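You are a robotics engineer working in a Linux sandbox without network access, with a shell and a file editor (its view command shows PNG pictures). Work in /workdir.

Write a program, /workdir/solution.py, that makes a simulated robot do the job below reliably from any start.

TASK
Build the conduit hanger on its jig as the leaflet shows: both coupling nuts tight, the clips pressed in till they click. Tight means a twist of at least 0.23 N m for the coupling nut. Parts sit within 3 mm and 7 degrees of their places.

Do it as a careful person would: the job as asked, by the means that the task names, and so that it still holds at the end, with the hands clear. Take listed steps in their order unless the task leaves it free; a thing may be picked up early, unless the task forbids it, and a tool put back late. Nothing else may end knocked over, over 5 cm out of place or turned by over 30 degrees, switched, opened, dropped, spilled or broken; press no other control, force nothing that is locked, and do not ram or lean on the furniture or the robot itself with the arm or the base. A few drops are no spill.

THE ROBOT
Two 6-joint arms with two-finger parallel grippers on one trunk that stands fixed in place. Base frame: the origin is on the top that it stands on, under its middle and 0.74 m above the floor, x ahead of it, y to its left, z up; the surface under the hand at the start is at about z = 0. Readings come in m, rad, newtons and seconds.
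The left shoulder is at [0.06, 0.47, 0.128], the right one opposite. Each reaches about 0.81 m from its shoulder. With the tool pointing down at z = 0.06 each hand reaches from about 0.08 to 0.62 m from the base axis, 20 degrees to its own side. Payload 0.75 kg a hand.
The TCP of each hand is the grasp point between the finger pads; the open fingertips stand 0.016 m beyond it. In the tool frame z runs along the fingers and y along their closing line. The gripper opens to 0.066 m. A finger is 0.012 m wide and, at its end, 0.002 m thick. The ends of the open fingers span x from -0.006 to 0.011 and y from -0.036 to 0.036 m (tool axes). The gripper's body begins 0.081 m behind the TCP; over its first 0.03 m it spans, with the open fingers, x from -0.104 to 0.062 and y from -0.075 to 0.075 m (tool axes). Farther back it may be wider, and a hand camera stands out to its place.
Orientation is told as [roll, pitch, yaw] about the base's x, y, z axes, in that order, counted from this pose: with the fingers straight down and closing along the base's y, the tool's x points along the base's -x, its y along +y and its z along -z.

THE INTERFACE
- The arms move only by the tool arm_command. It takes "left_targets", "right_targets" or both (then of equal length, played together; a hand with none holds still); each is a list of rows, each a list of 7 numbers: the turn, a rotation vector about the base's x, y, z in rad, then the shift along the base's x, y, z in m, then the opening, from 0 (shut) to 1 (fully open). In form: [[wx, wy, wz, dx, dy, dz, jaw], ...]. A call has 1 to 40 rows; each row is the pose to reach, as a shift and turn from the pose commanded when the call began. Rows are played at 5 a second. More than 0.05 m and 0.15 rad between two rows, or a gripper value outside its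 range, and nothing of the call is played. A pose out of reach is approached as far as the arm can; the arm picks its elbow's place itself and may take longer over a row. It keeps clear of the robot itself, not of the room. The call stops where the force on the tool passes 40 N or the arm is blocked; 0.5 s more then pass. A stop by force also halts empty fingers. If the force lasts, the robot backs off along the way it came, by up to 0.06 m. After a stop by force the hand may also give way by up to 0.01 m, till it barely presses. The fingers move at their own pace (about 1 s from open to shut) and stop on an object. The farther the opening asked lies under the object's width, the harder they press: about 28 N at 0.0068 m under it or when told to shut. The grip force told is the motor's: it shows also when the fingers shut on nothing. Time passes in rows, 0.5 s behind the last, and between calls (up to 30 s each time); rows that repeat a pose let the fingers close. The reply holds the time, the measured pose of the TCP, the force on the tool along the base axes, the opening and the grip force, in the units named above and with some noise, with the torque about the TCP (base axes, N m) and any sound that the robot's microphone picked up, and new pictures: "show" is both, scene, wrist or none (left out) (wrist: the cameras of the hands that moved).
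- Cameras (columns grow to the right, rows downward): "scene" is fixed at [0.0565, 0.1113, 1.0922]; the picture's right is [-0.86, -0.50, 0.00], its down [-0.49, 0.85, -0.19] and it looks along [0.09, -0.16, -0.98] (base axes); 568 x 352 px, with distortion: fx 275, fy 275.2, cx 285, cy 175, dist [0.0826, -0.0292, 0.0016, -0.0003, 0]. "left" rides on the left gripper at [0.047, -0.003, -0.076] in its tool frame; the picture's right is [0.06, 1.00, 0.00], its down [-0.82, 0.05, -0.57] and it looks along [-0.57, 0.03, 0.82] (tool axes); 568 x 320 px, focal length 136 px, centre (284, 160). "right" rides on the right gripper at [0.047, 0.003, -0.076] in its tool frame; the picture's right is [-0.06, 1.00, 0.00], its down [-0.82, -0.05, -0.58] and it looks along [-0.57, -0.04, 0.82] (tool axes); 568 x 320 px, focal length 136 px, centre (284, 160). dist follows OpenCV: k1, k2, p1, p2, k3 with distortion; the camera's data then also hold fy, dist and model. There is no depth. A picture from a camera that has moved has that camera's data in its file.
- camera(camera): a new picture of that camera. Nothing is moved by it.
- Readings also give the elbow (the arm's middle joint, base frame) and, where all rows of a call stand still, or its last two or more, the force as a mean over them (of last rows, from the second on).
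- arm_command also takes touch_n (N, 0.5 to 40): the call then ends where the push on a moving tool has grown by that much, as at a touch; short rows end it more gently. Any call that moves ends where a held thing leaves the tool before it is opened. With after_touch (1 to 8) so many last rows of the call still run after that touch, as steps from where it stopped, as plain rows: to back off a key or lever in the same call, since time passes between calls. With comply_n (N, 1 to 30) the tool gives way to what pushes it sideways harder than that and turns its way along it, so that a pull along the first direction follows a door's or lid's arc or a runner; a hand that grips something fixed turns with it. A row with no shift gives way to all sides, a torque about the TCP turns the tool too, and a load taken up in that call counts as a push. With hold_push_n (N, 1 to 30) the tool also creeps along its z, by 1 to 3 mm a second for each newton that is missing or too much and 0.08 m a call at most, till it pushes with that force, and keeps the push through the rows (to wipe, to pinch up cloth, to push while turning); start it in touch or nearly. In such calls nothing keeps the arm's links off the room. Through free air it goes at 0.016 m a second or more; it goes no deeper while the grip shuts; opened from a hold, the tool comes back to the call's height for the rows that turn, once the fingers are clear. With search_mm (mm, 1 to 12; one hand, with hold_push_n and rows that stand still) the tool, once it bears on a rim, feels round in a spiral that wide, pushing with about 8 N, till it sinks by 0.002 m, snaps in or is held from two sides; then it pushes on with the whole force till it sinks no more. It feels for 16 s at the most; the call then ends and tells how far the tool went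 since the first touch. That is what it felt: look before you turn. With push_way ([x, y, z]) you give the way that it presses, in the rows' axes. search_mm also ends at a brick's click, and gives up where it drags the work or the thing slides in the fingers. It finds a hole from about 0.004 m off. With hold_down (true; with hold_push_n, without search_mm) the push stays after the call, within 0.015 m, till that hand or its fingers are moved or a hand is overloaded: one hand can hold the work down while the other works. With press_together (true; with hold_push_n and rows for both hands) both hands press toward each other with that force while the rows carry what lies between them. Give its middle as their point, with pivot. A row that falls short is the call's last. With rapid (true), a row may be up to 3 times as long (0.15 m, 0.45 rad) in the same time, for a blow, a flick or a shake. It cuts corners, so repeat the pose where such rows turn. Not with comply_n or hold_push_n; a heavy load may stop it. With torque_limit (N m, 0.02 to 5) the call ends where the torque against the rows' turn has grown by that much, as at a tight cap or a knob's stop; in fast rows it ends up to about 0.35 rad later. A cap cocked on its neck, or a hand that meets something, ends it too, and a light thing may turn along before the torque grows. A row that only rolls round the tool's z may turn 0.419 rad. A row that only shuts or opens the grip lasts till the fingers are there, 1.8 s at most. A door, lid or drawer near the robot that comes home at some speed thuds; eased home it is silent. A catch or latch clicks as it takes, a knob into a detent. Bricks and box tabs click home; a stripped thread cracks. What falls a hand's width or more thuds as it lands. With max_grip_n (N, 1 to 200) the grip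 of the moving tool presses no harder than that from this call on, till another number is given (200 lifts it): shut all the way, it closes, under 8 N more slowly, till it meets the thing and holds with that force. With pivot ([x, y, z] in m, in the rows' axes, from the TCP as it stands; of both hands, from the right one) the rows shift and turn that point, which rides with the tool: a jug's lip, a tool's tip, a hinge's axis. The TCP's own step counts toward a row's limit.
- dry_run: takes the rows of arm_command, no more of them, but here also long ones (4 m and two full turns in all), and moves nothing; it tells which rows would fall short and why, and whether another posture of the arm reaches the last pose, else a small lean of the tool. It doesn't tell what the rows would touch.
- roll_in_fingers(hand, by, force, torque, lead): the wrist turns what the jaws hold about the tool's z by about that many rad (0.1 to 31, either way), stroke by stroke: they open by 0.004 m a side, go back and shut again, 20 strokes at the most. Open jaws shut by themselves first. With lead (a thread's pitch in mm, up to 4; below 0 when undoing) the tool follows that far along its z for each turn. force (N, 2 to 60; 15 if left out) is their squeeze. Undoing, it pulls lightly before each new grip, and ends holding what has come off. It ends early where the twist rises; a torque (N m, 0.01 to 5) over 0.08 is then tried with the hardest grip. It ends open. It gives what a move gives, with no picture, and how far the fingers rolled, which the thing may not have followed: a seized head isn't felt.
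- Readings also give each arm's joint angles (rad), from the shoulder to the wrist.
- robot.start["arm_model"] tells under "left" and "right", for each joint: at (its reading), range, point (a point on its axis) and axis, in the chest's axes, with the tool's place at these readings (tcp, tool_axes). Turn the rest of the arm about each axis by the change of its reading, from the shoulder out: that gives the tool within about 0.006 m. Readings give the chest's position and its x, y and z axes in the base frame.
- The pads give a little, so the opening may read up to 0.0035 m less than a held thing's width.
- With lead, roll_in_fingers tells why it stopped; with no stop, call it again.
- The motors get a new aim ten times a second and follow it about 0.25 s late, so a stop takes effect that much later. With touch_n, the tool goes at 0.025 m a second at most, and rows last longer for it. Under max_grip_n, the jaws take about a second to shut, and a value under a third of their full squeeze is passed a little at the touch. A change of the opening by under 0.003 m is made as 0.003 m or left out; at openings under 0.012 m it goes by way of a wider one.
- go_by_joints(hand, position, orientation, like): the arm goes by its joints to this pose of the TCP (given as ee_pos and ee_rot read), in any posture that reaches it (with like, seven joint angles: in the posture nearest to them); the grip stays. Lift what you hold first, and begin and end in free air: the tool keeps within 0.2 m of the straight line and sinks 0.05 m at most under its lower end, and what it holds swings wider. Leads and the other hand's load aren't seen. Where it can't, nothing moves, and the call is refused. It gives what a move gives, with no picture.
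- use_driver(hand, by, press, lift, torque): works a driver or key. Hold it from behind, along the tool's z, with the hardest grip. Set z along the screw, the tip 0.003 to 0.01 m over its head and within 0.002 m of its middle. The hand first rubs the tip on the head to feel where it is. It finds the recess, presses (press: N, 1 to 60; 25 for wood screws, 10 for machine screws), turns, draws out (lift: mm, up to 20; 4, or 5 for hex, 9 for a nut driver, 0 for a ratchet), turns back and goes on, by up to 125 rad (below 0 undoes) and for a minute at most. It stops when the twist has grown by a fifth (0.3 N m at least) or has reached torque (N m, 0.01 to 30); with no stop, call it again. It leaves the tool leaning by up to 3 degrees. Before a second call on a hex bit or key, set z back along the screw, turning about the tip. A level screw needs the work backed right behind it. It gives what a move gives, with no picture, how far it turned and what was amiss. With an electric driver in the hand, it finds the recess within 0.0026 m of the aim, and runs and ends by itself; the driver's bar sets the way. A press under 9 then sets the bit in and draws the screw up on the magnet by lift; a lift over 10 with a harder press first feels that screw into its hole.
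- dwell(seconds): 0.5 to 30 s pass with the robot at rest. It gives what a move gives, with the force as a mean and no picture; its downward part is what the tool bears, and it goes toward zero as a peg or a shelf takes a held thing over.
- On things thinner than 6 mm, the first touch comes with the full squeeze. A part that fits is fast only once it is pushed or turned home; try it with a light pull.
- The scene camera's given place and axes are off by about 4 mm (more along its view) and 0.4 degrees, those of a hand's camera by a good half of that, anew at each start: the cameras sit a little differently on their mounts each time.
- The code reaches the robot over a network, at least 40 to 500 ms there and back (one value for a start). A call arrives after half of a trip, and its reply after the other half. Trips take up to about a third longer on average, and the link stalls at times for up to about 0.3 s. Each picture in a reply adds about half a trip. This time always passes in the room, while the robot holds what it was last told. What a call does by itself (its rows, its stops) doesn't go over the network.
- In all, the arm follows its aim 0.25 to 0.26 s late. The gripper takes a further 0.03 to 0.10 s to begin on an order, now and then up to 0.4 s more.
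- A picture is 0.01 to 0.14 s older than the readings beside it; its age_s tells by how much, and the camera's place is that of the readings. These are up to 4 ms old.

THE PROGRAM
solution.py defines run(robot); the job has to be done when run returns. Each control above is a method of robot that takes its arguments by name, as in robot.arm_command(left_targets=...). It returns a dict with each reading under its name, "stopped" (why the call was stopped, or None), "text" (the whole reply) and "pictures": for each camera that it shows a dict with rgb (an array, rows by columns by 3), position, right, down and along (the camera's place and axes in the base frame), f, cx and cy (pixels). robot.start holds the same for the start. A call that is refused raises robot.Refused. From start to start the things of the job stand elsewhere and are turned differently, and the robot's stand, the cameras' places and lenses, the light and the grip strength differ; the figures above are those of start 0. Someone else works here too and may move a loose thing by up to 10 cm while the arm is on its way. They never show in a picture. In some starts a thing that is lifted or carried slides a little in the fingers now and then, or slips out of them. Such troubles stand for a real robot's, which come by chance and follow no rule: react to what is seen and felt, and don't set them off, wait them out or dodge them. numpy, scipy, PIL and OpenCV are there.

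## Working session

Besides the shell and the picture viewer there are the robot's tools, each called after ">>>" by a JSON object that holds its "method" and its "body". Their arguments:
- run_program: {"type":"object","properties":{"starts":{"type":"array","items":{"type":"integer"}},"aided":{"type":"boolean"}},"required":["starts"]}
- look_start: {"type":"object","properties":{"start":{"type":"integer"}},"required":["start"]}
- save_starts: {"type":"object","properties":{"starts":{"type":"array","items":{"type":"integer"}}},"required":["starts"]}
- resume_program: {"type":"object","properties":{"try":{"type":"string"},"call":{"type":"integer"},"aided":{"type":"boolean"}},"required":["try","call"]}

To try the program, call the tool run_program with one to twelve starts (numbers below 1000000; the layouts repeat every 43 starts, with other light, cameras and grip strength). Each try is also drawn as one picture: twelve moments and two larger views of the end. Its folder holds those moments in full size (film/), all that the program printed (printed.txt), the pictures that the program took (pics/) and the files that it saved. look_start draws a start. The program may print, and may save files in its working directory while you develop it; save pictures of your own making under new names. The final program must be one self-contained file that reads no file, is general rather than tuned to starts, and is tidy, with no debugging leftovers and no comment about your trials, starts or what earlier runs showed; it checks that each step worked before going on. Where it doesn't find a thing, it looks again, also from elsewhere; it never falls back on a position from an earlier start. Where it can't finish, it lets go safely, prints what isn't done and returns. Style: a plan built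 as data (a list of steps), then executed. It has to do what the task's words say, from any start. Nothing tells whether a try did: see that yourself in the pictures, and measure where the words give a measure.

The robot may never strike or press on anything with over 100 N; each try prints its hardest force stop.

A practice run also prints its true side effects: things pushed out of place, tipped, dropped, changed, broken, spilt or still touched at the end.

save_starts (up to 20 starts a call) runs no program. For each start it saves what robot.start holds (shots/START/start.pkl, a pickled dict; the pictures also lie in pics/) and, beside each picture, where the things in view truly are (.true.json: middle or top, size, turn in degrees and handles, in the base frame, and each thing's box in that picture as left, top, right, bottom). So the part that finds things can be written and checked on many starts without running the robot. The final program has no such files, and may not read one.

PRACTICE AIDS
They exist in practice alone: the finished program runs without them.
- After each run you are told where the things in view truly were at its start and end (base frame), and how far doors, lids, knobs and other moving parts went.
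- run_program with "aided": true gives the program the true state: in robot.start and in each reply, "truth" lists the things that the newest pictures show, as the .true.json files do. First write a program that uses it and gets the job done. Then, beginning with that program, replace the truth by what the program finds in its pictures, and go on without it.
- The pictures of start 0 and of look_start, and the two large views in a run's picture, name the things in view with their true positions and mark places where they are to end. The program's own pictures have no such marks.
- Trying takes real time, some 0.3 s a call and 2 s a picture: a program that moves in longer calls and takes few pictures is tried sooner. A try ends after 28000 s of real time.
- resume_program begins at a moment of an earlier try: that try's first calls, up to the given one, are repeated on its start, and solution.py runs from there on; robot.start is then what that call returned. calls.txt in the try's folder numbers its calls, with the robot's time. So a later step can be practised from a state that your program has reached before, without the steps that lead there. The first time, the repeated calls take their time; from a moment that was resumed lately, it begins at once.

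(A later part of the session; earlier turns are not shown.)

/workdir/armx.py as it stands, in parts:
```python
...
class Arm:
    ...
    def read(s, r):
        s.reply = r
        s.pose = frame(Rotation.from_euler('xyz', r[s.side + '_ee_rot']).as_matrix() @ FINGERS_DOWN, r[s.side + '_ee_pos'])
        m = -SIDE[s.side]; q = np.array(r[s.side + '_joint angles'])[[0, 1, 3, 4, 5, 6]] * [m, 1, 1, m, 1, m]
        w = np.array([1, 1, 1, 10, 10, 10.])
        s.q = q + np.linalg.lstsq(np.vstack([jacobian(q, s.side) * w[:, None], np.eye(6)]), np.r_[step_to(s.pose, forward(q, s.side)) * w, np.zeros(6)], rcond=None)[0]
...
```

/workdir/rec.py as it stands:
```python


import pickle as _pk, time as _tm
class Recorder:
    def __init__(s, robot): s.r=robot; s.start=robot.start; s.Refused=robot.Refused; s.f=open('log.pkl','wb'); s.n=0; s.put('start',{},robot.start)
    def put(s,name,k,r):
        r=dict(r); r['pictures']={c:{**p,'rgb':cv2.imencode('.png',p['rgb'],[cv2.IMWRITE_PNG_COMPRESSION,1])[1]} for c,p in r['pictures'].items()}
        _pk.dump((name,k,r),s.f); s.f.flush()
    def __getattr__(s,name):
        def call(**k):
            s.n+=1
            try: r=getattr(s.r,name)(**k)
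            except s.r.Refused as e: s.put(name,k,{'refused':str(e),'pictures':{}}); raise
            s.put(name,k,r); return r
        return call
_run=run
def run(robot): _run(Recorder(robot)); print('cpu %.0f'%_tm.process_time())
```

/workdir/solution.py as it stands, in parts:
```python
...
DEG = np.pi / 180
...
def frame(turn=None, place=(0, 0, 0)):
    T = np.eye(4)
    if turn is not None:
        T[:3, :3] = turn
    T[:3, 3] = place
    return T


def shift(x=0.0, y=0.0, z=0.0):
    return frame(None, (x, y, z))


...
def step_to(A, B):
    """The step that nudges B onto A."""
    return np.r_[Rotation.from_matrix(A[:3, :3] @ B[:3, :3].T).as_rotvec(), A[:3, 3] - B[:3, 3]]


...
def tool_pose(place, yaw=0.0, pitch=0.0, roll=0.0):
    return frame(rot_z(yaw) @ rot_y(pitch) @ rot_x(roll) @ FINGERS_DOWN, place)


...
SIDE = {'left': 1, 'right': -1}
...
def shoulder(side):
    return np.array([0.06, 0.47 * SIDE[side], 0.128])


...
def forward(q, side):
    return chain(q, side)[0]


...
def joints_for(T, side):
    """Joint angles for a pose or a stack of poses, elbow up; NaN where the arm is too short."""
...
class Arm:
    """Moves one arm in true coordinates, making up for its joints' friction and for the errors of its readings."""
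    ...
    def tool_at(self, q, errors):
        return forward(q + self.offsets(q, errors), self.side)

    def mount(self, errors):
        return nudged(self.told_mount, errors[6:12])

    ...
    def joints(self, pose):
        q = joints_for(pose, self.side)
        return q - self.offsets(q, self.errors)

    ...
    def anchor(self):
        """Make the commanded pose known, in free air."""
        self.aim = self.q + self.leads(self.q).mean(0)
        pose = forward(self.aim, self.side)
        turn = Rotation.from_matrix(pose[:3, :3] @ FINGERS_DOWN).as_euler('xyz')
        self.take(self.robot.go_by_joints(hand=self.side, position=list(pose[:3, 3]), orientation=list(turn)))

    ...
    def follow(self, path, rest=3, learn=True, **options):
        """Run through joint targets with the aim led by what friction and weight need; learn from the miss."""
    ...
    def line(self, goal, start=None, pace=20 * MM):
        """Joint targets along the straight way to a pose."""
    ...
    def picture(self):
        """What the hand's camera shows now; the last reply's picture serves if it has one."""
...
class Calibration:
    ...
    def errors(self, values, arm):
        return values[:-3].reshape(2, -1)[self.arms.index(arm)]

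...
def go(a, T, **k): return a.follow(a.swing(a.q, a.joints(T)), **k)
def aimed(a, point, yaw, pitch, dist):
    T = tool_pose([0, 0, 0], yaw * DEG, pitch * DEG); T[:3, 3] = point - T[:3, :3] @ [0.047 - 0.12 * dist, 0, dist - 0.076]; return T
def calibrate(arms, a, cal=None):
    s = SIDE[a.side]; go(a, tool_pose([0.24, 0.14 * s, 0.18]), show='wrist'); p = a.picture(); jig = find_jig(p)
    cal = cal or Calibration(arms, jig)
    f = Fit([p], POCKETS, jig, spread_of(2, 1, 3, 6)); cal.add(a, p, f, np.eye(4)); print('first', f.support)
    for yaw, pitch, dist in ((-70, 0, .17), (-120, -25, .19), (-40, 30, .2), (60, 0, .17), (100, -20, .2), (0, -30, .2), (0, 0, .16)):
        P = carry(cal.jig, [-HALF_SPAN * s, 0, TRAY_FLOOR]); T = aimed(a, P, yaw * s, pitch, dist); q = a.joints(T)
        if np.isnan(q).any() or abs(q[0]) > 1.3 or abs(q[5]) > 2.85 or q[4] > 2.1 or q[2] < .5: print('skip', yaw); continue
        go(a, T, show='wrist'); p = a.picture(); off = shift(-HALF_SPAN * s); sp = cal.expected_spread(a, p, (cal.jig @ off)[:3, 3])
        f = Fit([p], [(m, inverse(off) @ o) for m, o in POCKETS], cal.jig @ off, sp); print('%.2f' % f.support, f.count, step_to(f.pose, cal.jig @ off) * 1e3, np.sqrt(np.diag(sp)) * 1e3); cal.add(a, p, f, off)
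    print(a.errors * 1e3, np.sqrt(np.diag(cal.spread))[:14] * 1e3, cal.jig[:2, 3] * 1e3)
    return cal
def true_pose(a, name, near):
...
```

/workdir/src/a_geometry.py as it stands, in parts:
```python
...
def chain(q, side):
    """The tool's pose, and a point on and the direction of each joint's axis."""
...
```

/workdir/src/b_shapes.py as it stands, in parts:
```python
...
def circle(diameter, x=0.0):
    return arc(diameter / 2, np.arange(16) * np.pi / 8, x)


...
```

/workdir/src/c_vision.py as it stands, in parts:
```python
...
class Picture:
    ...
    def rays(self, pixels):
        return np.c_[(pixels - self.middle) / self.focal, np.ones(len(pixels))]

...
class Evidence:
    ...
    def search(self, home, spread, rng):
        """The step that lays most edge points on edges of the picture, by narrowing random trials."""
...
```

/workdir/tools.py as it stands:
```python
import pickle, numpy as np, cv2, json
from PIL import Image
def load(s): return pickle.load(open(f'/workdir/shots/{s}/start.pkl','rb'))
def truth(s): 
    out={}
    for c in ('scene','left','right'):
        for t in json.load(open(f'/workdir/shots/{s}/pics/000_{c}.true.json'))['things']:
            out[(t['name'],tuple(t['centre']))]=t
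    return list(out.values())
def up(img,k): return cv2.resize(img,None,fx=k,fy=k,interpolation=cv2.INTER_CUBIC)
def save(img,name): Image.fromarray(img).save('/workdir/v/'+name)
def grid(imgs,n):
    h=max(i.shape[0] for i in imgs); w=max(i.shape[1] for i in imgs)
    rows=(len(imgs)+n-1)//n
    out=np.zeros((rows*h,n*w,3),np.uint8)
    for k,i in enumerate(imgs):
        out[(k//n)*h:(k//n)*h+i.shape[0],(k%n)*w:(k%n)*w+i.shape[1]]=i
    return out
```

```bash
cd /workdir && python - <<'E'
s=open('exp.py').read()
s=s[:s.index('def run(robot)')].replace("; print('first', f.support)","").replace("print('skip', yaw); ","").replace("print('%.2f' % f.support, f.count, step_to(f.pose, cal.jig @ off) * 1e3, np.sqrt(np.diag(sp)) * 1e3); ","print('%.2f' % f.support, end=' '); ").replace("    print(a.errors * 1e3, np.sqrt(np.diag(cal.spread))[:14] * 1e3, cal.jig[:2, 3] * 1e3)\n","    print(a.errors[:6] * 1e3)\n")
open('exp0.py','w').write(s)
E
cat > exp.py <<'E'
import os, pickle
def park(a): go(a, tool_pose([0.27, 0.45 * SIDE[a.side], 0.22]), rest=0)
def survey(a, out):
    s = SIDE[a.side]
    views = [(.22,.15,35),(.2,.15,12),(.25,.15,0),(.34,.15,-6),(.39,.15,-22),(.42,.42,-22),(.36,.42,-4),(.25,.42,0),(.22,.38,18),(.22,.34,42)]
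    for x, y, pitch in views:
        go(a, tool_pose([x, y * s, .19], 0, pitch * DEG), rest=2, show='wrist'); out.append((a.side, a.q, a.picture()))
def boundary(robot, a):
    rng = np.random.default_rng(1); out = []; s = SIDE[a.side]
    go(a, tool_pose([0.36, 0.40 * s, 0.12])); home = forward(a.aim, a.side)
    while len(out) < 900:
        T = tool_pose([0, 0, 0], rng.uniform(-np.pi, np.pi), rng.choice([0, rng.uniform(-1, 1)], p=[.25, .75]))
        z = rng.choice([.02, .04, rng.uniform(.05, .2)])
        if len(out) % 3: b = rng.uniform(-1.5, 1.3) * s; c = shoulder(a.side) * [1, 1, 0]; r0, r1 = .3, .08
        else: b = rng.uniform(-.3, 1.6) * s; c = np.zeros(3); r0, r1 = .25, .04
        Ts = [frame(T[:3, :3], c + [r * np.cos(b), r * np.sin(b), z]) for r in np.linspace(r0, r1, 36)]
        qs = joints_for(np.array(Ts), a.side); good = (-qs[:, 0] * s < 1.33) & (-qs[:, 0] * s > -1.13) & (abs(qs[:, 5]) < 2.95) & (qs[:, 4] > .3) & (qs[:, 4] < 2.15) & (abs(qs[:, 3]) < 2.5)
        n = 36 if good.all() else good.argmin()
        if n < 10: continue
        lead = [forward(a.aim + (qs[0] - a.aim) * t, a.side) for t in (.25, .5, .75, .9)]
        try: r = robot.r.dry_run(**{a.side + '_targets': [[*step_to(P, home), 1 if len(out) % 2 else .5] for P in lead + Ts[:n]]})
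        except robot.Refused as e: continue
        out.append((a.side, Ts[:n], 1 if len(out) % 2 else .5, r['text']))
    pickle.dump(out, open('boundary.pkl', 'wb'))
def clearance(a):
    for opening in (0.03,):
        a.opening = opening
        for pitch in (0, -35, -45, -50, -55, -60, -70, 35, 40, 45, 50, 55, 60, 70):
            T = tool_pose([.46, .40, .09], (-90 if pitch <= 0 else 90) * DEG, pitch * DEG)
            if pitch == 35: go(a, tool_pose([.42, .42, .15], -90 * DEG), rest=0); go(a, tool_pose([.42, .42, .15], 90 * DEG), rest=0)
            go(a, T); low = T.copy(); low[2, 3] = 0.004
            a.follow(a.line(low, pace=.004), rest=1, learn=False, touch_n=7); P = a.pose
            print(pitch, a.reply['stopped'], 'tcp z %.1f' % (P[2, 3] * 1e3), 'pitch %.1f' % (np.degrees(np.arccos(-P[2, 2]))), a.reply['left_wrist_force'], a.reply['left_wrist_torque'])
            a.follow(a.line(T), rest=1, learn=False); a.anchor()
def run(robot):
    np.set_printoptions(precision=1, suppress=True, linewidth=200, formatter={'float': lambda x: '%.1f' % x if abs(x) > .6 or x == 0 else '%.3g' % x})
    start = int(os.getcwd().split('start')[-1])
    arms = [Arm(robot, s) for s in SIDE]; a, b = arms
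    for x in arms: x.anchor()
    park(b)
    if start == 86: return boundary(robot, a)
    cal = calibrate(arms, a)
    if start == 43: return clearance(a)
    out = []; survey(a, out); park(a); calibrate(arms, b, cal); survey(b, out)
    if start in (0, 3):
        for t in {tuple(t['centre']): t for t in robot.start['truth'] if 'conduit clip' in t['name'] or 'nut' in t['name']}.values():
            for yaw, pitch in ((0, 0), (90, 25), (-90, 25), (30, -30), (60, 0)):
                T = aimed(b, np.array(t['centre']), yaw * DEG / DEG, pitch, .135); q = b.joints(T)
                if np.isnan(q).any() or abs(q[0]) > 1.25 or abs(q[5]) > 2.85 or q[4] > 2.1 or not .5 < q[2] < 2.45 or T[0, 3] > .45: continue
                go(b, shift(z=.05) @ T, rest=0); go(b, T, show='wrist'); out.append((b.side, b.q, b.picture())); go(b, shift(z=.05) @ T, rest=0)
    for side, q, p in out:
        x = arms[side == 'right']; p.pose = x.tool_at(q, x.errors) @ x.mount(x.errors)
    pickle.dump((cal.jig, [(side, q, p.__dict__) for side, q, p in out]), open('survey.pkl', 'wb'))
E
cat src/*.py exp0.py exp.py rec.py > solution.py && python -c "
from dev import *
for x,y,p in [(.22,.15,35),(.2,.15,12),(.25,.15,0),(.34,.15,-6),(.39,.15,-22),(.42,.42,-22),(.36,.42,-4),(.25,.42,0),(.22,.38,18),(.22,.34,42)]: print(joints_for(tool_pose([x,y,.19],0,p*DEG),'left'))
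for p in (0,-35,-70,35,70): print(joints_for(tool_pose([.46,.4,.09],(-90 if p<=0 else 90)*DEG,p*DEG),'left'))
"
```

```text
[-0.86  0.23  1.52 -0.46  1.8  -0.87]
[-1.05  0.04  1.67 -0.18  1.54 -1.04]
[-1.03  0.05  1.64  0.    1.45 -1.03]
[-0.89  0.18  1.47  0.08  1.43 -0.9 ]
[-0.9   0.18  1.52  0.32  1.22 -0.97]
[-0.17 -0.21  1.98  0.08  1.   -0.2 ]
[-0.17 -0.22  1.94  0.01  1.35 -0.18]
[-0.26 -0.54  2.2   0.    1.48 -0.26]
[-0.39 -0.38  2.12 -0.12  1.7  -0.38]
[-0.42 -0.08  1.96 -0.29  1.93 -0.42]
[-0.17  0.24  1.73  0.    1.18  1.4 ]
[ 0.11  0.28  1.8  -0.65  1.22  1.96]
[ 0.29  0.5   1.81 -1.12  1.53  2.36]
[ 0.11  0.28  1.8  -0.65  1.22 -1.18]
[ 0.29  0.5   1.81 -1.12  1.53 -0.78]
```

>>> {"method": "run_program", "body": {"starts": [43,86,0,3,5,8,14,23,30]}}

```text
start 43: the program ran to its end; ended at 185 s after 68 calls; force stops 0; side effects: none; picture: runs/015_start43/film.png
truly, at the start (base frame, m): slotted strut middle [0.131, 0.088, 0.011], turned -98.0 degrees; hex bolt middle [0.309, 0.42, 0.024], turned 68.0 degrees; square washer middle [0.391, 0.319, 0.017], turned -112.0 degrees; saddle washer middle [0.262, 0.332, 0.008], turned 40.0 degrees; hex bolt middle [0.211, 0.431, 0.024], turned 157.0 degrees; square washer middle [0.364, 0.252, 0.017], turned -112.0 degrees; saddle washer middle [0.396, 0.126, 0.008], turned -161.0 degrees; coupling nut middle [0.269, -0.42, 0.009], turned -135.0 degrees; coupling nut middle [0.407, 0.057, 0.009], turned -84.0 degrees; small conduit clip middle [0.186, -0.386, 0.011], turned -65.0 degrees; large conduit clip middle [0.424, -0.301, 0.014], turned 132.0 degrees; large conduit clip middle [0.484, -0.204, 0.016], turned 31.0 degrees; small conduit clip middle [0.283, -0.204,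 0.011], turned -102.0 degrees; clip holder middle [0.35, -0.25, 0.008], turned -90.0 degrees; spanner middle [0.459, -0.273, 0.005], turned -94.0 degrees; washer holder middle [0.378, 0.286, 0.007], turned -112.0 degrees
truly, at the end (base frame, m): slotted strut middle [0.131, 0.088, 0.011], turned -98.0 degrees; hex bolt middle [0.309, 0.42, 0.024], turned 68.0 degrees; square washer middle [0.391, 0.319, 0.017], turned -112.0 degrees; saddle washer middle [0.262, 0.332, 0.008], turned 40.0 degrees; hex bolt middle [0.211, 0.431, 0.024], turned 157.0 degrees; square washer middle [0.364, 0.252, 0.017], turned -112.0 degrees; saddle washer middle [0.396, 0.126, 0.008], turned -161.0 degrees; coupling nut middle [0.269, -0.42, 0.009], turned -135.0 degrees; coupling nut middle [0.407, 0.057, 0.009], turned -84.0 degrees; small conduit clip middle [0.186, -0.386, 0.011], turned -65.0 degrees; large conduit clip middle [0.424, -0.301, 0.014], turned 132.0 degrees; large conduit clip middle [0.484, -0.204, 0.016], turned 31.0 degrees; small conduit clip middle [0.283, -0.204, 0.011], turned -102.0 degrees; washer holder middle [0.378, 0.286, 0.007], turned -112.0 degrees; clip holder middle [0.35, -0.25, 0.008], turned -90.0 degrees; spanner middle [0.459, -0.273, 0.005], turned -94.0 degrees
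-1.5, -0.6, 3.3] [0.03, -0.07, 0.07]
-50 stopped in row 21 (left hand): the force on the tool changed by as much as was asked; the commanded pose now lies on the row's line, as far along as the tool got tcp z 19.5 pitch 50.5 [1.8, -1.6, 1.9] [0.01, -0.18, 0.07]
-55 stopped in row 21 (left hand): the force on the tool changed by as much as was asked; the commanded pose now lies on the row's line, as far along as the tool got tcp z 19.1 pitch 55.2 [-4.5, 0.3, 4.4] [0.0, -0.09, 0.06]
-60 stopped in row 21 (left hand): the force on the tool changed by as much as was asked; the commanded pose now lies on the row's line, as far along as the tool got tcp z 18.2 pitch 60.0 [-2.7, 1.1, 3.0] [0.04, -0.05, 0.09]
-70 stopped in row 17 (left hand): the force on the tool changed by as much as was asked; the commanded pose now lies on the row's line, as far along as the tool got tcp z 32.5 pitch 70.1 [-2.0, 0.6, 5.4] [0.68, -0.02, 0.12]
35 stopped in row 21 (left hand): the force on the tool changed by as much as was asked; the commanded pose now lies on the row's line, as far along as the tool got tcp z 17.0 pitch 35.2 [1.7, -0.2, 1.3] [0.03, -0.15, 0.06]
40 stopped in row 22 (left hand): the force on the tool changed by as much as was asked; the commanded pose now lies on the row's line, as far along as the tool got tcp z 16.2 pitch 40.4 [-2.6, 0.8, 3.8] [0.0, -0.01, 0.08]
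45 stopped in row 22 (left hand): the force on the tool changed by as much as was asked; the commanded pose now lies on the row's line, as far along as the tool got tcp z 15.5 pitch 45.3 [3.3, -0.4, 0.9] [0.05, -0.1, 0.02]
50 stopped in row 21 (left hand): the force on the tool changed by as much as was asked; the commanded pose now lies on the row's line, as far along as the tool got tcp z 20.8 pitch 50.1 [1.1, 0.0, 3.6] [0.8, -0.05, -0.1]
55 stopped in row 17 (left hand): the force on the tool changed by as much as was asked; the commanded pose now lies on the row's line, as far along as the tool got tcp z 32.9 pitch 55.1 [0.7, 0.2, 5.1] [0.7, 0.09, 0.01]
60 stopped in row 14 (left hand): the force on the tool changed by as much as was asked; the commanded pose now lies on the row's line, as far along as the tool got tcp z 45.0 pitch 60.3 [0.8, 0.4, 3.7] [0.81, -0.17, 0.1]
70 stopped in row 9 (left hand): the force on the tool changed by as much as was asked; the commanded pose now lies on the row's line, as far along as the tool got tcp z 69.3 pitch 69.9 [-0.6, -1.1, 3.7] [0.86, 0.04, 0.09]
cpu 8

start 86: the program ran to its end; ended at 130 s after 904 calls; force stops 0; side effects: none; picture: runs/015_start86/film.png
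truly, at the start (base frame, m): slotted strut middle [0.131, 0.088, 0.011], turned -98.0 degrees; hex bolt middle [0.309, 0.42, 0.024], turned 68.0 degrees; square washer middle [0.391, 0.319, 0.017], turned -112.0 degrees; saddle washer middle [0.262, 0.332, 0.008], turned 40.0 degrees; hex bolt middle [0.211, 0.431, 0.024], turned 157.0 degrees; square washer middle [0.364, 0.252, 0.017], turned -112.0 degrees; saddle washer middle [0.396, 0.126, 0.008], turned -161.0 degrees; coupling nut middle [0.269, -0.42, 0.009], turned -135.0 degrees; coupling nut middle [0.407, 0.057, 0.009], turned -84.0 degrees; small conduit clip middle [0.186, -0.386, 0.011], turned -65.0 degrees; large conduit clip middle [0.424, -0.301, 0.014], turned 132.0 degrees; large conduit clip middle [0.484, -0.204, 0.016], turned 31.0 degrees; small conduit clip middle [0.283, -0.204, 0.011], turned -102.0 degrees; clip holder middle [0.35, -0.25, 0.008], turned -90.0 degrees; washer holder middle [0.378, 0.286, 0.007], turned -112.0 degrees; spanner middle [0.459, -0.273, 0.005], turned -94.0 degrees
truly, at the end (base frame, m): slotted strut middle [0.131, 0.088, 0.011], turned -98.0 degrees; hex bolt middle [0.309, 0.42, 0.024], turned 68.0 degrees; square washer middle [0.391, 0.319, 0.017], turned -112.0 degrees; saddle washer middle [0.262, 0.332, 0.008], turned 40.0 degrees; hex bolt middle [0.211, 0.431, 0.024], turned 157.0 degrees; square washer middle [0.364, 0.252, 0.017], turned -112.0 degrees; saddle washer middle [0.396, 0.126, 0.008], turned -161.0 degrees; coupling nut middle [0.269, -0.42, 0.009], turned -135.0 degrees; coupling nut middle [0.407, 0.057, 0.009], turned -84.0 degrees; small conduit clip middle [0.186, -0.386, 0.011], turned -65.0 degrees; large conduit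 clip middle [0.424, -0.301, 0.014], turned 132.0 degrees; large conduit clip middle [0.484, -0.204, 0.016], turned 31.0 degrees; small conduit clip middle [0.283, -0.204, 0.011], turned -102.0 degrees; washer holder middle [0.378, 0.286, 0.007], turned -112.0 degrees; clip holder middle [0.35, -0.25, 0.008], turned -90.0 degrees; spanner middle [0.459, -0.273, 0.005], turned -94.0 degrees
cpu 15

start 0: the program crashed; ended at 116 s after 37 calls; force stops 0; side effects: none; picture: runs/015_start0/film.png
truly, at the start (base frame, m): slotted strut middle [0.131, 0.088, 0.011], turned -98.0 degrees; hex bolt middle [0.309, 0.42, 0.024], turned 68.0 degrees; square washer middle [0.391, 0.319, 0.017], turned -112.0 degrees; saddle washer middle [0.262, 0.332, 0.008], turned 40.0 degrees; hex bolt middle [0.211, 0.431, 0.024], turned 157.0 degrees; square washer middle [0.364, 0.252, 0.017], turned -112.0 degrees; saddle washer middle [0.396, 0.126, 0.008], turned -161.0 degrees; coupling nut middle [0.269, -0.42, 0.009], turned -135.0 degrees; coupling nut middle [0.407, 0.057, 0.009], turned -84.0 degrees; small conduit clip middle [0.186, -0.386, 0.011], turned -65.0 degrees; large conduit clip middle [0.424, -0.301, 0.014], turned 132.0 degrees; large conduit clip middle [0.484, -0.204, 0.016], turned 31.0 degrees; small conduit clip middle [0.283, -0.204, 0.011], turned -102.0 degrees; washer holder middle [0.378, 0.286, 0.007], turned -112.0 degrees; clip holder middle [0.35, -0.25, 0.008], turned -90.0 degrees; conduit hanger leaflet middle [0.606, 0.087, 0.133], turned -93.0 degrees
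truly, at the end (base frame, m): slotted strut middle [0.131, 0.088, 0.011], turned -98.0 degrees; hex bolt middle [0.309, 0.42, 0.024], turned 68.0 degrees; square washer middle [0.391, 0.319, 0.017], turned -112.0 degrees; saddle washer middle [0.262, 0.332, 0.008], turned 40.0 degrees; hex bolt middle [0.211, 0.431, 0.024], turned 157.0 degrees; square washer middle [0.364, 0.252, 0.017], turned -112.0 degrees; saddle washer middle [0.396, 0.126, 0.008], turned -161.0 degrees; coupling nut middle [0.269, -0.42, 0.009], turned -135.0 degrees; coupling nut middle [0.407, 0.057, 0.009], turned -84.0 degrees; small conduit clip middle [0.186, -0.386, 0.011], turned -65.0 degrees; large conduit clip middle [0.424, -0.301, 0.014], turned 132.0 degrees; large conduit clip middle [0.484, -0.204, 0.016], turned 31.0 degrees; small conduit clip middle [0.283, -0.204, 0.011], turned -102.0 degrees; clip holder middle [0.35, -0.25, 0.008], turned -90.0 degrees; washer holder middle [0.378, 0.286, 0.007], turned -112.0 degrees; spanner middle [0.459, -0.273, 0.005], turned -94.0 degrees
0.68 0.74 0.78 0.79 0.75 0.65 [-3.3 4.4 -12.9 -13.4 5.6 -33.3]
0.75 0.76 0.76 0.70 0.65 [-6.5 -1.8 2.0 -25.9 42.2 9.2]
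Traceback (most recent call last):
  File "solution.py", line 784, in run
    def run(robot): _run(Recorder(robot)); print('cpu %.0f'%_tm.process_time())
                    ~~~~^^^^^^^^^^^^^^^^^
  File "solution.py", line 760, in run
    for t in {tuple(t['centre']): t for t in robot.start['truth'] if 'conduit clip' in t['name'] or 'nut' in t['name']}.values():
                                             ~~~~~~~~~~~^^^^^^^^^
KeyError: 'truth'

start 3: the program crashed; ended at 105 s after 37 calls; force stops 0; side effects: none; picture: runs/015_start3/film.png
truly, at the start (base frame, m): slotted strut middle [0.189, 0.007, 0.011], turned -84.0 degrees; hex bolt middle [0.18, 0.226, 0.024], turned 17.0 degrees; square washer middle [0.321, 0.289, 0.017], turned -90.0 degrees; saddle washer middle [0.406, 0.293, 0.008], turned 155.0 degrees; hex bolt middle [0.442, 0.13, 0.024], turned -135.0 degrees; square washer middle [0.321, 0.217, 0.017], turned -90.0 degrees; saddle washer middle [0.5, 0.315, 0.008], turned -135.0 degrees; coupling nut middle [0.412, -0.133, 0.009], turned -142.0 degrees; coupling nut middle [0.338, -0.474, 0.009], turned -165.0 degrees; small conduit clip middle [0.151, -0.247, 0.011], turned 135.0 degrees; large conduit clip middle [0.438, -0.229, 0.011], turned -84.0 degrees; large conduit clip middle [0.214, -0.448, 0.011], turned -30.0 degrees; small conduit clip middle [0.229, -0.301, 0.011], turned -151.0 degrees; clip holder middle [0.35, -0.35, 0.008], turned -90.0 degrees; washer holder middle [0.321, 0.253, 0.007], turned -90.0 degrees; spanner middle [0.477, -0.375, 0.005], turned -73.0 degrees
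truly, at the end (base frame, m): slotted strut middle [0.189, 0.007, 0.011], turned -84.0 degrees; hex bolt middle [0.18, 0.226, 0.024], turned 17.0 degrees; square washer middle [0.321, 0.289, 0.017], turned -90.0 degrees; saddle washer middle [0.406, 0.293, 0.008], turned 155.0 degrees; hex bolt middle [0.442, 0.13, 0.024], turned -135.0 degrees; square washer middle [0.321, 0.217, 0.017], turned -90.0 degrees; saddle washer middle [0.5, 0.315, 0.008], turned -135.0 degrees; coupling nut middle [0.412, -0.133, 0.009], turned -142.0 degrees; coupling nut middle [0.338, -0.474, 0.009], turned -165.0 degrees; small conduit clip middle [0.151, -0.247, 0.011], turned 135.0 degrees; large conduit clip middle [0.438, -0.229, 0.011], turned -84.0 degrees; large conduit clip middle [0.214, -0.448, 0.011], turned -30.0 degrees; small conduit clip middle [0.229, -0.301, 0.011], turned -151.0 degrees; clip holder middle [0.35, -0.35, 0.008], turned -90.0 degrees; washer holder middle [0.321, 0.253, 0.007], turned -90.0 degrees; spanner middle [0.477, -0.375, 0.005], turned -73.0 degrees
0.59 0.60 0.60 0.52 0.54 [-5.7 3.1 -3.7 22.4 -4.2 -17.0]
0.60 0.65 0.69 0.64 0.60 0.57 [-11.2 1.5 1.3 39.3 -17.3 -54.3]
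Traceback (most recent call last):
  File "solution.py", line 784, in run
    def run(robot): _run(Recorder(robot)); print('cpu %.0f'%_tm.process_time())
                    ~~~~^^^^^^^^^^^^^^^^^
  File "solution.py", line 760, in run
    for t in {tuple(t['centre']): t for t in robot.start['truth'] if 'conduit clip' in t['name'] or 'nut' in t['name']}.values():
                                             ~~~~~~~~~~~^^^^^^^^^
KeyError: 'truth'

start 5: the program ran to its end; ended at 98 s after 35 calls; force stops 0; side effects: none; picture: runs/015_start5/film.png
truly, at the start (base frame, m): slotted strut middle [0.27, -0.065, 0.011], turned -93.0 degrees; hex bolt middle [0.354, 0.111, 0.024], turned -65.0 degrees; square washer middle [0.266, 0.236, 0.017], turned -86.0 degrees; saddle washer middle [0.351, 0.228, 0.008], turned 85.0 degrees; hex bolt middle [0.105, 0.084, 0.024], turned 108.0 degrees; square washer middle [0.271, 0.164, 0.017], turned -86.0 degrees; saddle washer middle [0.361, -0.066, 0.008], turned 8.0 degrees; coupling nut middle [0.038, -0.079, 0.009], turned -147.0 degrees; coupling nut middle [0.019, -0.141, 0.009], turned -176.0 degrees; small conduit clip middle [0.224, -0.4, 0.011], turned -40.0 degrees; large conduit clip middle [0.355, -0.2, 0.011], turned -2.0 degrees; large conduit clip middle [0.017, -0.31, 0.011], turned 139.0 degrees; small conduit clip middle [0.286, -0.526, 0.011], turned -101.0 degrees; conduit hanger leaflet middle [0.541, -0.06, 0.133], turned -85.0 degrees; washer holder middle [0.269, 0.2, 0.007], turned -86.0 degrees; clip holder middle [0.265, -0.362, 0.008], turned -84.0 degrees
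truly, at the end (base frame, m): slotted strut middle [0.27, -0.065, 0.011], turned -93.0 degrees; hex bolt middle [0.354, 0.111, 0.024], turned -65.0 degrees; square washer middle [0.266, 0.236, 0.017], turned -86.0 degrees; saddle washer middle [0.351, 0.228, 0.008], turned 85.0 degrees; hex bolt middle [0.105, 0.084, 0.024], turned 108.0 degrees; square washer middle [0.271, 0.164, 0.017], turned -86.0 degrees; saddle washer middle [0.361, -0.066, 0.008], turned 8.0 degrees; coupling nut middle [0.038, -0.079, 0.009], turned -147.0 degrees; coupling nut middle [0.019, -0.141, 0.009], turned -176.0 degrees; small conduit clip middle [0.224, -0.4, 0.011], turned -40.0 degrees; large conduit clip middle [0.355, -0.2, 0.011], turned -2.0 degrees; large conduit clip middle [0.017, -0.31, 0.011], turned 139.0 degrees; clip holder middle [0.265, -0.362, 0.008], turned -84.0 degrees; spanner middle [0.365, -0.358, 0.005], turned -80.0 degrees; washer holder middle [0.269, 0.2, 0.007], turned -86.0 degrees; conduit hanger leaflet middle [0.541, -0.06, 0.133], turned -85.0 degrees
0.40 0.38 0.42 0.38 [-3.1 0.7 3.7 12.1 10.7 -10.1]
0.36 0.32 0.50 0.45 0.38 [-0.6 9.4 -17.5 22.7 -11.0 67.2]
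cpu 12

start 8: the program ran to its end; ended at 105 s after 37 calls; force stops 0; side effects: none; picture: runs/015_start8/film.png
truly, at the start (base frame, m): slotted strut middle [0.395, 0.05, 0.011], turned -90.0 degrees; hex bolt middle [0.458, 0.322, 0.024], turned -89.0 degrees; square washer middle [0.33, 0.391, 0.017], turned -98.0 degrees; saddle washer middle [0.468, 0.144, 0.008], turned -58.0 degrees; hex bolt middle [0.352, 0.133, 0.024], turned 85.0 degrees; square washer middle [0.321, 0.32, 0.017], turned -98.0 degrees; saddle washer middle [0.524, 0.423, 0.008], turned 128.0 degrees; coupling nut middle [0.19, 0.034, 0.009], turned 40.0 degrees; coupling nut middle [0.295, -0.234, 0.009], turned -13.0 degrees; small conduit clip middle [0.188, -0.378, 0.011], turned 148.0 degrees; large conduit clip middle [0.15, -0.165, 0.011], turned -150.0 degrees; large conduit clip middle [0.161, -0.06, 0.011], turned -120.0 degrees; small conduit clip middle [0.466, -0.28, 0.018], turned 130.0 degrees; clip holder middle [0.35, -0.25, 0.008], turned -90.0 degrees; spanner middle [0.466, -0.281, 0.005], turned -95.0 degrees; washer holder middle [0.326, 0.356, 0.007], turned -98.0 degrees
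truly, at the end (base frame, m): slotted strut middle [0.395, 0.05, 0.011], turned -90.0 degrees; hex bolt middle [0.458, 0.322, 0.024], turned -89.0 degrees; square washer middle [0.33, 0.391, 0.017], turned -98.0 degrees; saddle washer middle [0.468, 0.144, 0.008], turned -58.0 degrees; hex bolt middle [0.352, 0.133, 0.024], turned 85.0 degrees; square washer middle [0.321, 0.32, 0.017], turned -98.0 degrees; saddle washer middle [0.524, 0.423, 0.008], turned 128.0 degrees; coupling nut middle [0.19, 0.034, 0.009], turned 40.0 degrees; coupling nut middle [0.295, -0.234, 0.009], turned -13.0 degrees; small conduit clip middle [0.188, -0.378, 0.011], turned 148.0 degrees; large conduit clip middle [0.15, -0.165, 0.011], turned -150.0 degrees; large conduit clip middle [0.161, -0.06, 0.011], turned -120.0 degrees; small conduit clip middle [0.466, -0.28, 0.018], turned 130.0 degrees; washer holder middle [0.326, 0.356, 0.007], turned -98.0 degrees; clip holder middle [0.35, -0.25, 0.008], turned -90.0 degrees; spanner middle [0.466, -0.281, 0.005], turned -95.0 degrees
0.34 0.39 0.50 0.45 0.29 0.43 [-2.2 17.1 -13.1 28.7 18.9 5.1]
0.43 0.40 0.53 0.38 0.46 [-10.9 11.9 -7.2 37.5 5.0 1.2]
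cpu 16

start 14: the program crashed; ended at 60 s after 23 calls; force stops 0; side effects: none; picture: runs/015_start14/film.png
truly, at the start (base frame, m): slotted strut middle [0.395, 0.05, 0.011], turned -90.0 degrees; hex bolt middle [0.273, 0.278, 0.024], turned -98.0 degrees; square washer middle [0.332, 0.436, 0.017], turned -110.0 degrees; saddle washer middle [0.177, 0.174, 0.008], turned 100.0 degrees; hex bolt middle [0.478, 0.413, 0.024], turned 20.0 degrees; square washer middle [0.307, 0.368, 0.017], turned -110.0 degrees; saddle washer middle [0.48, 0.281, 0.008], turned -82.0 degrees; coupling nut middle [0.349, -0.053, 0.009], turned 147.0 degrees; coupling nut middle [0.116, -0.081, 0.009], turned 149.0 degrees; small conduit clip middle [0.279, -0.43, 0.011], turned 86.0 degrees; large conduit clip middle [0.475, 0.151, 0.011], turned -99.0 degrees; large conduit clip middle [0.488, -0.274, 0.018], turned -27.0 degrees; small conduit clip middle [0.035, -0.166, 0.011], turned 103.0 degrees; clip holder middle [0.35, -0.25, 0.008], turned -90.0 degrees; spanner middle [0.486, -0.262, 0.005], turned -69.0 degrees; conduit hanger leaflet middle [0.644, 0.089, 0.133], turned -95.0 degrees
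truly, at the end (base frame, m): slotted strut middle [0.395, 0.05, 0.011], turned -90.0 degrees; hex bolt middle [0.273, 0.278, 0.024], turned -98.0 degrees; square washer middle [0.332, 0.436, 0.017], turned -110.0 degrees; saddle washer middle [0.177, 0.174, 0.008], turned 100.0 degrees; hex bolt middle [0.478, 0.413, 0.024], turned 20.0 degrees; square washer middle [0.307, 0.368, 0.017], turned -110.0 degrees; saddle washer middle [0.48, 0.281, 0.008], turned -82.0 degrees; coupling nut middle [0.349, -0.053, 0.009], turned 147.0 degrees; coupling nut middle [0.116, -0.081, 0.009], turned 149.0 degrees; small conduit clip middle [0.279, -0.43, 0.011], turned 86.0 degrees; large conduit clip middle [0.475, 0.151, 0.011], turned -99.0 degrees; large conduit clip middle [0.488, -0.274, 0.018], turned -27.0 degrees; small conduit clip middle [0.035, -0.166, 0.011], turned 103.0 degrees; washer holder middle [0.319, 0.402, 0.007], turned -110.0 degrees; clip holder middle [0.35, -0.25, 0.008], turned -90.0 degrees; spanner middle [0.486, -0.262, 0.005], turned -69.0 degrees
0.56 0.64 0.65 0.56 0.55 0.49 0.55 [-4.9 11.8 -5.3 83.1 -29.4 41.5]
Traceback (most recent call last):
  File "solution.py", line 784, in run
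    def run(robot): _run(Recorder(robot)); print('cpu %.0f'%_tm.process_time())
                    ~~~~^^^^^^^^^^^^^^^^^
  File "solution.py", line 758, in run
    out = []; survey(a, out); park(a); calibrate(arms, b, cal); survey(b, out)
                                       ~~~~~~~~~^^^^^^^^^^^^^^
  File "solution.py", line 680, in calibrate
    s = SIDE[a.side]; go(a, tool_pose([0.24, 0.14 * s, 0.18]), show='wrist'); p = a.picture(); jig = find_jig(p)
                                                                                                     ~~~~~~~~^^^
  File "solution.py", line 673, in find_jig
    best = min(itertools.combinations(spots, 2), key=lambda p: abs(length(p[0] - p[1]) - .25))
ValueError: min() iterable argument is empty

start 23: the program ran to its end; ended at 100 s after 35 calls; force stops 0; side effects: none; picture: runs/015_start23/film.png
truly, at the start (base frame, m): slotted strut middle [0.358, 0.005, 0.011], turned -88.0 degrees; square washer middle [0.284, 0.282, 0.017], turned -93.0 degrees; saddle washer middle [0.404, 0.278, 0.008], turned -98.0 degrees; hex bolt middle [0.089, 0.282, 0.024], turned 141.0 degrees; square washer middle [0.281, 0.21, 0.017], turned -93.0 degrees; saddle washer middle [0.165, 0.362, 0.008], turned -104.0 degrees; coupling nut middle [0.151, -0.356, 0.009], turned -6.0 degrees; small conduit clip middle [0.061, -0.246, 0.011], turned -87.0 degrees; large conduit clip middle [0.372, -0.412, 0.018], turned 155.0 degrees; large conduit clip middle [0.152, -0.238, 0.011], turned 41.0 degrees; small conduit clip middle [0.24, -0.356, 0.011], turned 119.0 degrees; washer holder middle [0.282, 0.246, 0.007], turned -93.0 degrees; conduit hanger leaflet middle [0.575, -0.046, 0.133], turned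 -95.0 degrees; clip holder middle [0.3, -0.35, 0.008], turned -90.0 degrees; spanner middle [0.398, -0.338, 0.005], turned -102.0 degrees
truly, at the end (base frame, m): slotted strut middle [0.358, 0.005, 0.011], turned -88.0 degrees; hex bolt middle [0.124, 0.106, 0.024], turned -43.0 degrees; square washer middle [0.284, 0.282, 0.017], turned -93.0 degrees; saddle washer middle [0.404, 0.278, 0.008], turned -98.0 degrees; hex bolt middle [0.089, 0.282, 0.024], turned 141.0 degrees; square washer middle [0.281, 0.21, 0.017], turned -93.0 degrees; saddle washer middle [0.165, 0.362, 0.008], turned -104.0 degrees; coupling nut middle [0.105, -0.039, 0.009], turned 48.0 degrees; coupling nut middle [0.151, -0.356, 0.009], turned -6.0 degrees; small conduit clip middle [0.061, -0.246, 0.011], turned -87.0 degrees; large conduit clip middle [0.372, -0.412, 0.018], turned 155.0 degrees; large conduit clip middle [0.152, -0.238, 0.011], turned 41.0 degrees; small conduit clip middle [0.24, -0.356, 0.011], turned 119.0 degrees; clip holder middle [0.3, -0.35, 0.008], turned -90.0 degrees; spanner middle [0.398, -0.338, 0.005], turned -102.0 degrees; washer holder middle [0.282, 0.246, 0.007], turned -93.0 degrees
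0.64 0.70 0.76 0.64 [12.4 -5.6 6.0 -46.6 3.4 45.5]
0.57 0.43 0.62 0.65 0.50 [4.0 7.6 -8.2 -3.2 -33.1 -16.5]
cpu 14

start 30: the program ran to its end; ended at 108 s after 37 calls; force stops 0; side effects: none; picture: runs/015_start30/film.png
truly, at the start (base frame, m): slotted strut middle [0.41, 0.064, 0.011], turned -102.0 degrees; hex bolt middle [0.271, 0.451, 0.024], turned -129.0 degrees; square washer middle [0.353, 0.343, 0.017], turned -79.0 degrees; saddle washer middle [0.226, 0.386, 0.008], turned -160.0 degrees; hex bolt middle [0.118, 0.005, 0.024], turned 9.0 degrees; square washer middle [0.367, 0.273, 0.017], turned -79.0 degrees; saddle washer middle [0.113, 0.187, 0.008], turned 22.0 degrees; coupling nut middle [0.358, -0.411, 0.009], turned 66.0 degrees; coupling nut middle [0.169, -0.22, 0.009], turned -42.0 degrees; small conduit clip middle [0.265, -0.164, 0.015], turned 73.0 degrees; large conduit clip middle [0.451, -0.199, 0.016], turned -178.0 degrees; large conduit clip middle [0.183, -0.095, 0.011], turned 5.0 degrees; small conduit clip middle [0.186, -0.299, 0.011], turned 10.0 degrees; clip holder middle [0.35, -0.25, 0.008], turned -90.0 degrees; washer holder middle [0.36, 0.308, 0.007], turned -79.0 degrees; spanner middle [0.496, -0.25, 0.005], turned -60.0 degrees
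truly, at the end (base frame, m): slotted strut middle [0.41, 0.064, 0.011], turned -102.0 degrees; hex bolt middle [0.271, 0.451, 0.024], turned -129.0 degrees; square washer middle [0.353, 0.343, 0.017], turned -79.0 degrees; saddle washer middle [0.226, 0.386, 0.008], turned -160.0 degrees; hex bolt middle [0.118, 0.005, 0.024], turned 9.0 degrees; square washer middle [0.367, 0.273, 0.017], turned -79.0 degrees; saddle washer middle [0.113, 0.187, 0.008], turned 22.0 degrees; coupling nut middle [0.358, -0.411, 0.009], turned 66.0 degrees; coupling nut middle [0.169, -0.22, 0.009], turned -42.0 degrees; small conduit clip middle [0.265, -0.164, 0.015], turned 73.0 degrees; large conduit clip middle [0.451, -0.199, 0.016], turned -178.0 degrees; large conduit clip middle [0.183, -0.095, 0.011], turned 5.0 degrees; small conduit clip middle [0.186, -0.299, 0.011], turned 10.0 degrees; clip holder middle [0.35, -0.25, 0.008], turned -90.0 degrees; washer holder middle [0.36, 0.308, 0.007], turned -79.0 degrees; spanner middle [0.496, -0.25, 0.005], turned -60.0 degrees
0.51 0.48 0.62 0.56 0.45 0.47 [5.5 11.5 -11.5 -32.4 13.4 6.6]
0.68 0.65 0.71 0.63 0.60 [-4.7 -8.4 -5.2 -1.3 11.9 40.0]
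cpu 16
```

```bash
cd /workdir && cat runs/015_start43/printed.txt | cut -c1-12,130-260 | head -5
cat > t12.py <<'E'
from dev import *
import re,collections
D=pickle.load(open('runs/015_start86/boundary.pkl','rb'))
c=collections.Counter(re.sub(r'[-\d., ]+',' ',d[3])[:110] for d in D); print(c.most_common(8))
print([d[3] for d in D if 'short' in d[3]][:3])
E
python t12.py
```

```text
0.39 0.40 0.
0 stopped inline, as far along as the tool got tcp z 18.9 pitch 0.2 [-3.2, 0.9, 5.3] [0.06, -0.23, 0.04]
-35 stopped s line, as far along as the tool got tcp z 20.9 pitch 35.0 [-2.7, 0.6, 5.6] [0.07, -0.19, 0.09]
-45 stopped s line, as far along as the tool got tcp z 20.2 pitch 45.1 [-1.5, -0.6, 3.3] [0.03, -0.07, 0.07]
-50 stopped s line, as far along as the tool got tcp z 19.5 pitch 50.5 [1.8, -1.6, 1.9] [0.01, -0.18, 0.07]
[("left hand would fall short: row (row : the arm would meet the robot's body; short by m and rad; no clear postu", 483), ('every row is in reach', 329), ('left hand would fall short: row (row : joint at its end ( is at the shoulder); short by m and rad; another pos', 60), ('left hand would fall short: row (row : joint at its end ( is at the shoulder); short by m and rad; no clear po', 24), ("left hand would fall short: row (row : the arm would meet the robot's body; short by m and rad; another postur", 4)]
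["left hand would fall short: row 25, 26, 27, 28, 29, 30, 31, 32, 33, 34, 35, 36, 37, 38, 39, 40 (row 25: the arm would meet the robot's body; short by 0.007 m and 0.0 rad; no clear posture reaches the last pose from here)", "left hand would fall short: row 31, 32, 33, 34, 35, 36, 37, 38, 39, 40 (row 31: the arm would meet the robot's body; short by 0.004 m and 0.0 rad; no clear posture reaches the last pose from here)", "left hand would fall short: row 24, 25, 26, 27, 28, 29, 30, 31, 32, 33, 34, 35, 36, 37 (row 24: the arm would meet the robot's body; short by 0.007 m and 0.0 rad; no clear posture reaches the last pose from here)"]
```

```bash
cd /workdir && cat > t12.py <<'E'
from dev import *
import re,collections
D=pickle.load(open('runs/015_start86/boundary.pkl','rb'))
good=[];edge=[]
for side,Ts,jaw,text in D:
    m=re.search(r'\(row (\d+): (.{12})',text); k=int(m[1])-5 if m else len(Ts)
    if k<=0: continue
    good+=[(T,jaw) for T in Ts[:k][::-1][:12:2]]
    if m and 'the arm' in m[2]: edge.append((Ts[k],jaw))
    elif m: print('joint',joints_for(Ts[k],'left'),text[-150:]) if len(edge)<40 else 0
print(len(good),len(edge))
def prep(L):
    T=np.array([l[0] for l in L]); q=joints_for(T,'left'); P=np.array([chain(x,'left')[1] for x in q]); return T,q,P,np.array([l[1] for l in L])
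G,E=prep(good),prep(edge)
pickle.dump((G,E),open('bd.pkl','wb'))
sh=shoulder('left')
e=E[0][:,:3,3]; pole=e[:,1]<.22
print('pole',pole.sum(),np.percentile(np.hypot(*e[pole,:2].T),[0,10,50,90,100]),np.percentile(np.hypot(*(e[~pole]-sh)[:,:2].T),[0,10,50,90,100]))
print('q2',np.percentile(E[1][~pole,2],[0,2,10,50,90,100]))
import PIL.Image, PIL.ImageDraw
im=np.full((500,1000,3),255,np.uint8)
for T,q in zip(E[0],E[1]):
    p=T[:3,3]; w=p-T[:3,2]*.1; c=(255,0,0) if p[2]<.03 else (0,160,0) if p[2]<.05 else (0,0,255)
    f=lambda p:(int(900-p[1]*1100),int(400-p[0]*1100)); cv2.line(im,f(p),f(w),(200,200,200)); cv2.circle(im,f(p),2,c,-1)
cv2.circle(im,f(sh),5,(0,0,0),-1); cv2.circle(im,f([0,0]),5,(0,0,0),-1)
save(im,'a.png')
E
python t12.py
```

```text
4797 482
pole 34 [0.04 0.05 0.07 0.09 0.25] [0.08 0.12 0.16 0.2  0.27]
q2 [2.3  2.39 2.51 2.67 2.8  3.04]
```

View /workdir/v/a.png

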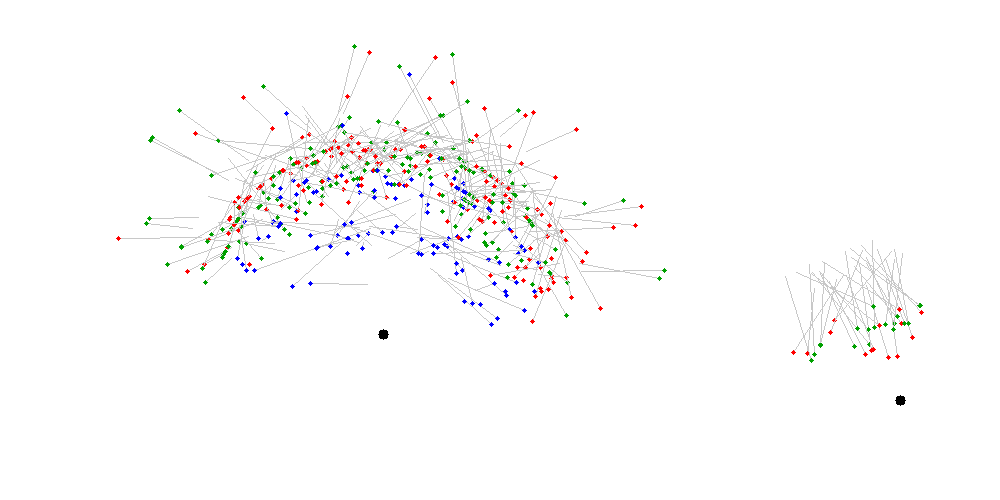

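```bash
cd /workdir && cat > t13.py <<'E'
from dev import *
G,E=pickle.load(open('bd.pkl','rb')); sh=shoulder('left')
def seg(p,a,b):
    d=b-a; t=np.clip(((p-a)*d).sum(-1)/(d*d).sum(-1),0,1); return np.linalg.norm(p-a-t[...,None]*d,axis=-1)
B0=np.array([[0,0,-.01,.015],[0,.03,-.05,.03],[.04,0,-.095,.03],[-.08,0,-.115,.03],[0,.045,-.105,.03],[0,0,-.16,.045]])
def clear(x,D,all=False):
    T,q,P,jaw=D; b=x[:24].reshape(6,4); b=np.vstack([b,b[[1,4]]*[1,-1,1,1]])
    B=np.einsum('nij,kj->nki',T[:,:3,:3],b[:,:3])+T[:,None,:3,3]; r=x[24:]
    d=np.stack([seg(B,sh*[1,1,0],sh*[1,1,0]+[0,0,r[3]])-r[0],seg(B,sh,P[:,2][:,None])-r[1],np.hypot(B[...,0],B[...,1])-r[2]],2)-b[:,3,None]
    return d if all else d.reshape(len(d),-1).min(1)
x0=np.r_[B0.ravel(),.06,.05,.03,.13]
w=np.ones(28)*.03; w[[1,9,13,21]]=10
f=lambda x:np.r_[clear(x,E)+.002,np.minimum(clear(x,G),0)*.7,(x-x0)*w]
r=least_squares(f,x0,loss='soft_l1',f_scale=.003); x=r.x
print((x[:24].reshape(6,4)*1e3).round(),x[24:]*1e3)
print('edge',np.percentile(clear(x,E)*1e3,[0,1,5,25,50,75,95,99,100])); print('good',np.percentile(clear(x,G)*1e3,[0,1,5]))
d=clear(x,E,True); print(np.bincount(d.reshape(len(d),-1).argmin(1),minlength=24).reshape(8,3))
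for i in np.argsort(-clear(x,E))[:8]: print(clear(x,E)[i]*1e3,E[0][i,:3,3],E[1][i],np.unravel_index(d[i].argmin(),(8,3)))
E
python t13.py
```

```text
[[  13.   -0.    1.   14.]
 [   1.   36.  -33.   42.]
 [ 100.   -0. -100.  -10.]
 [ -80.    0. -125.   41.]
 [   0.   35.  -83.   59.]
 [  -0.   -0. -156.   60.]] [99.78 31.17 36.12 31.27]
edge [-19.39 -14.85 -12.28  -5.06  -0.78   4.06  11.23  17.43  28.1 ]
good [-19.65  -5.42   2.69]
[[ 11   0   6]
 [110   6   8]
 [  8   0   0]
 [ 30   3   2]
 [ 71   4   0]
 [  2   0   0]
 [133   9  16]
 [ 58   5   0]]
28.099210275435972 [0.18 0.4  0.09] [-0.83  0.04  2.31  0.21  1.66  0.2 ] (np.int64(6), np.int64(0))
26.383779456344772 [0.13 0.35 0.08] [-0.75  0.02  2.33 -0.2   1.61 -0.19] (np.int64(1), np.int64(0))
20.02150514920307 [0.19 0.39 0.09] [-0.95 -0.1   2.39  0.31  1.53 -2.79] (np.int64(1), np.int64(0))
19.96502445017677 [0.27 0.6  0.02] [ 0.43 -0.24  2.66  0.32  0.42  2.48] (np.int64(3), np.int64(0))
19.51779002773392 [0.16 0.68 0.04] [ 0.86 -0.36  2.71  0.64  0.52  1.9 ] (np.int64(3), np.int64(0))
16.940178128321776 [0.16 0.36 0.09] [-0.35 -0.12  2.41 -0.39  1.56 -0.41] (np.int64(1), np.int64(0))
16.552783825367296 [0.2  0.49 0.04] [ 0.43  0.26  2.3  -0.19  1.55 -0.12] (np.int64(1), np.int64(0))
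16.37372771103078 [0.26 0.34 0.02] [-0.48 -0.26  2.67 -0.28  0.47 -2.49] (np.int64(3), np.int64(0))
```

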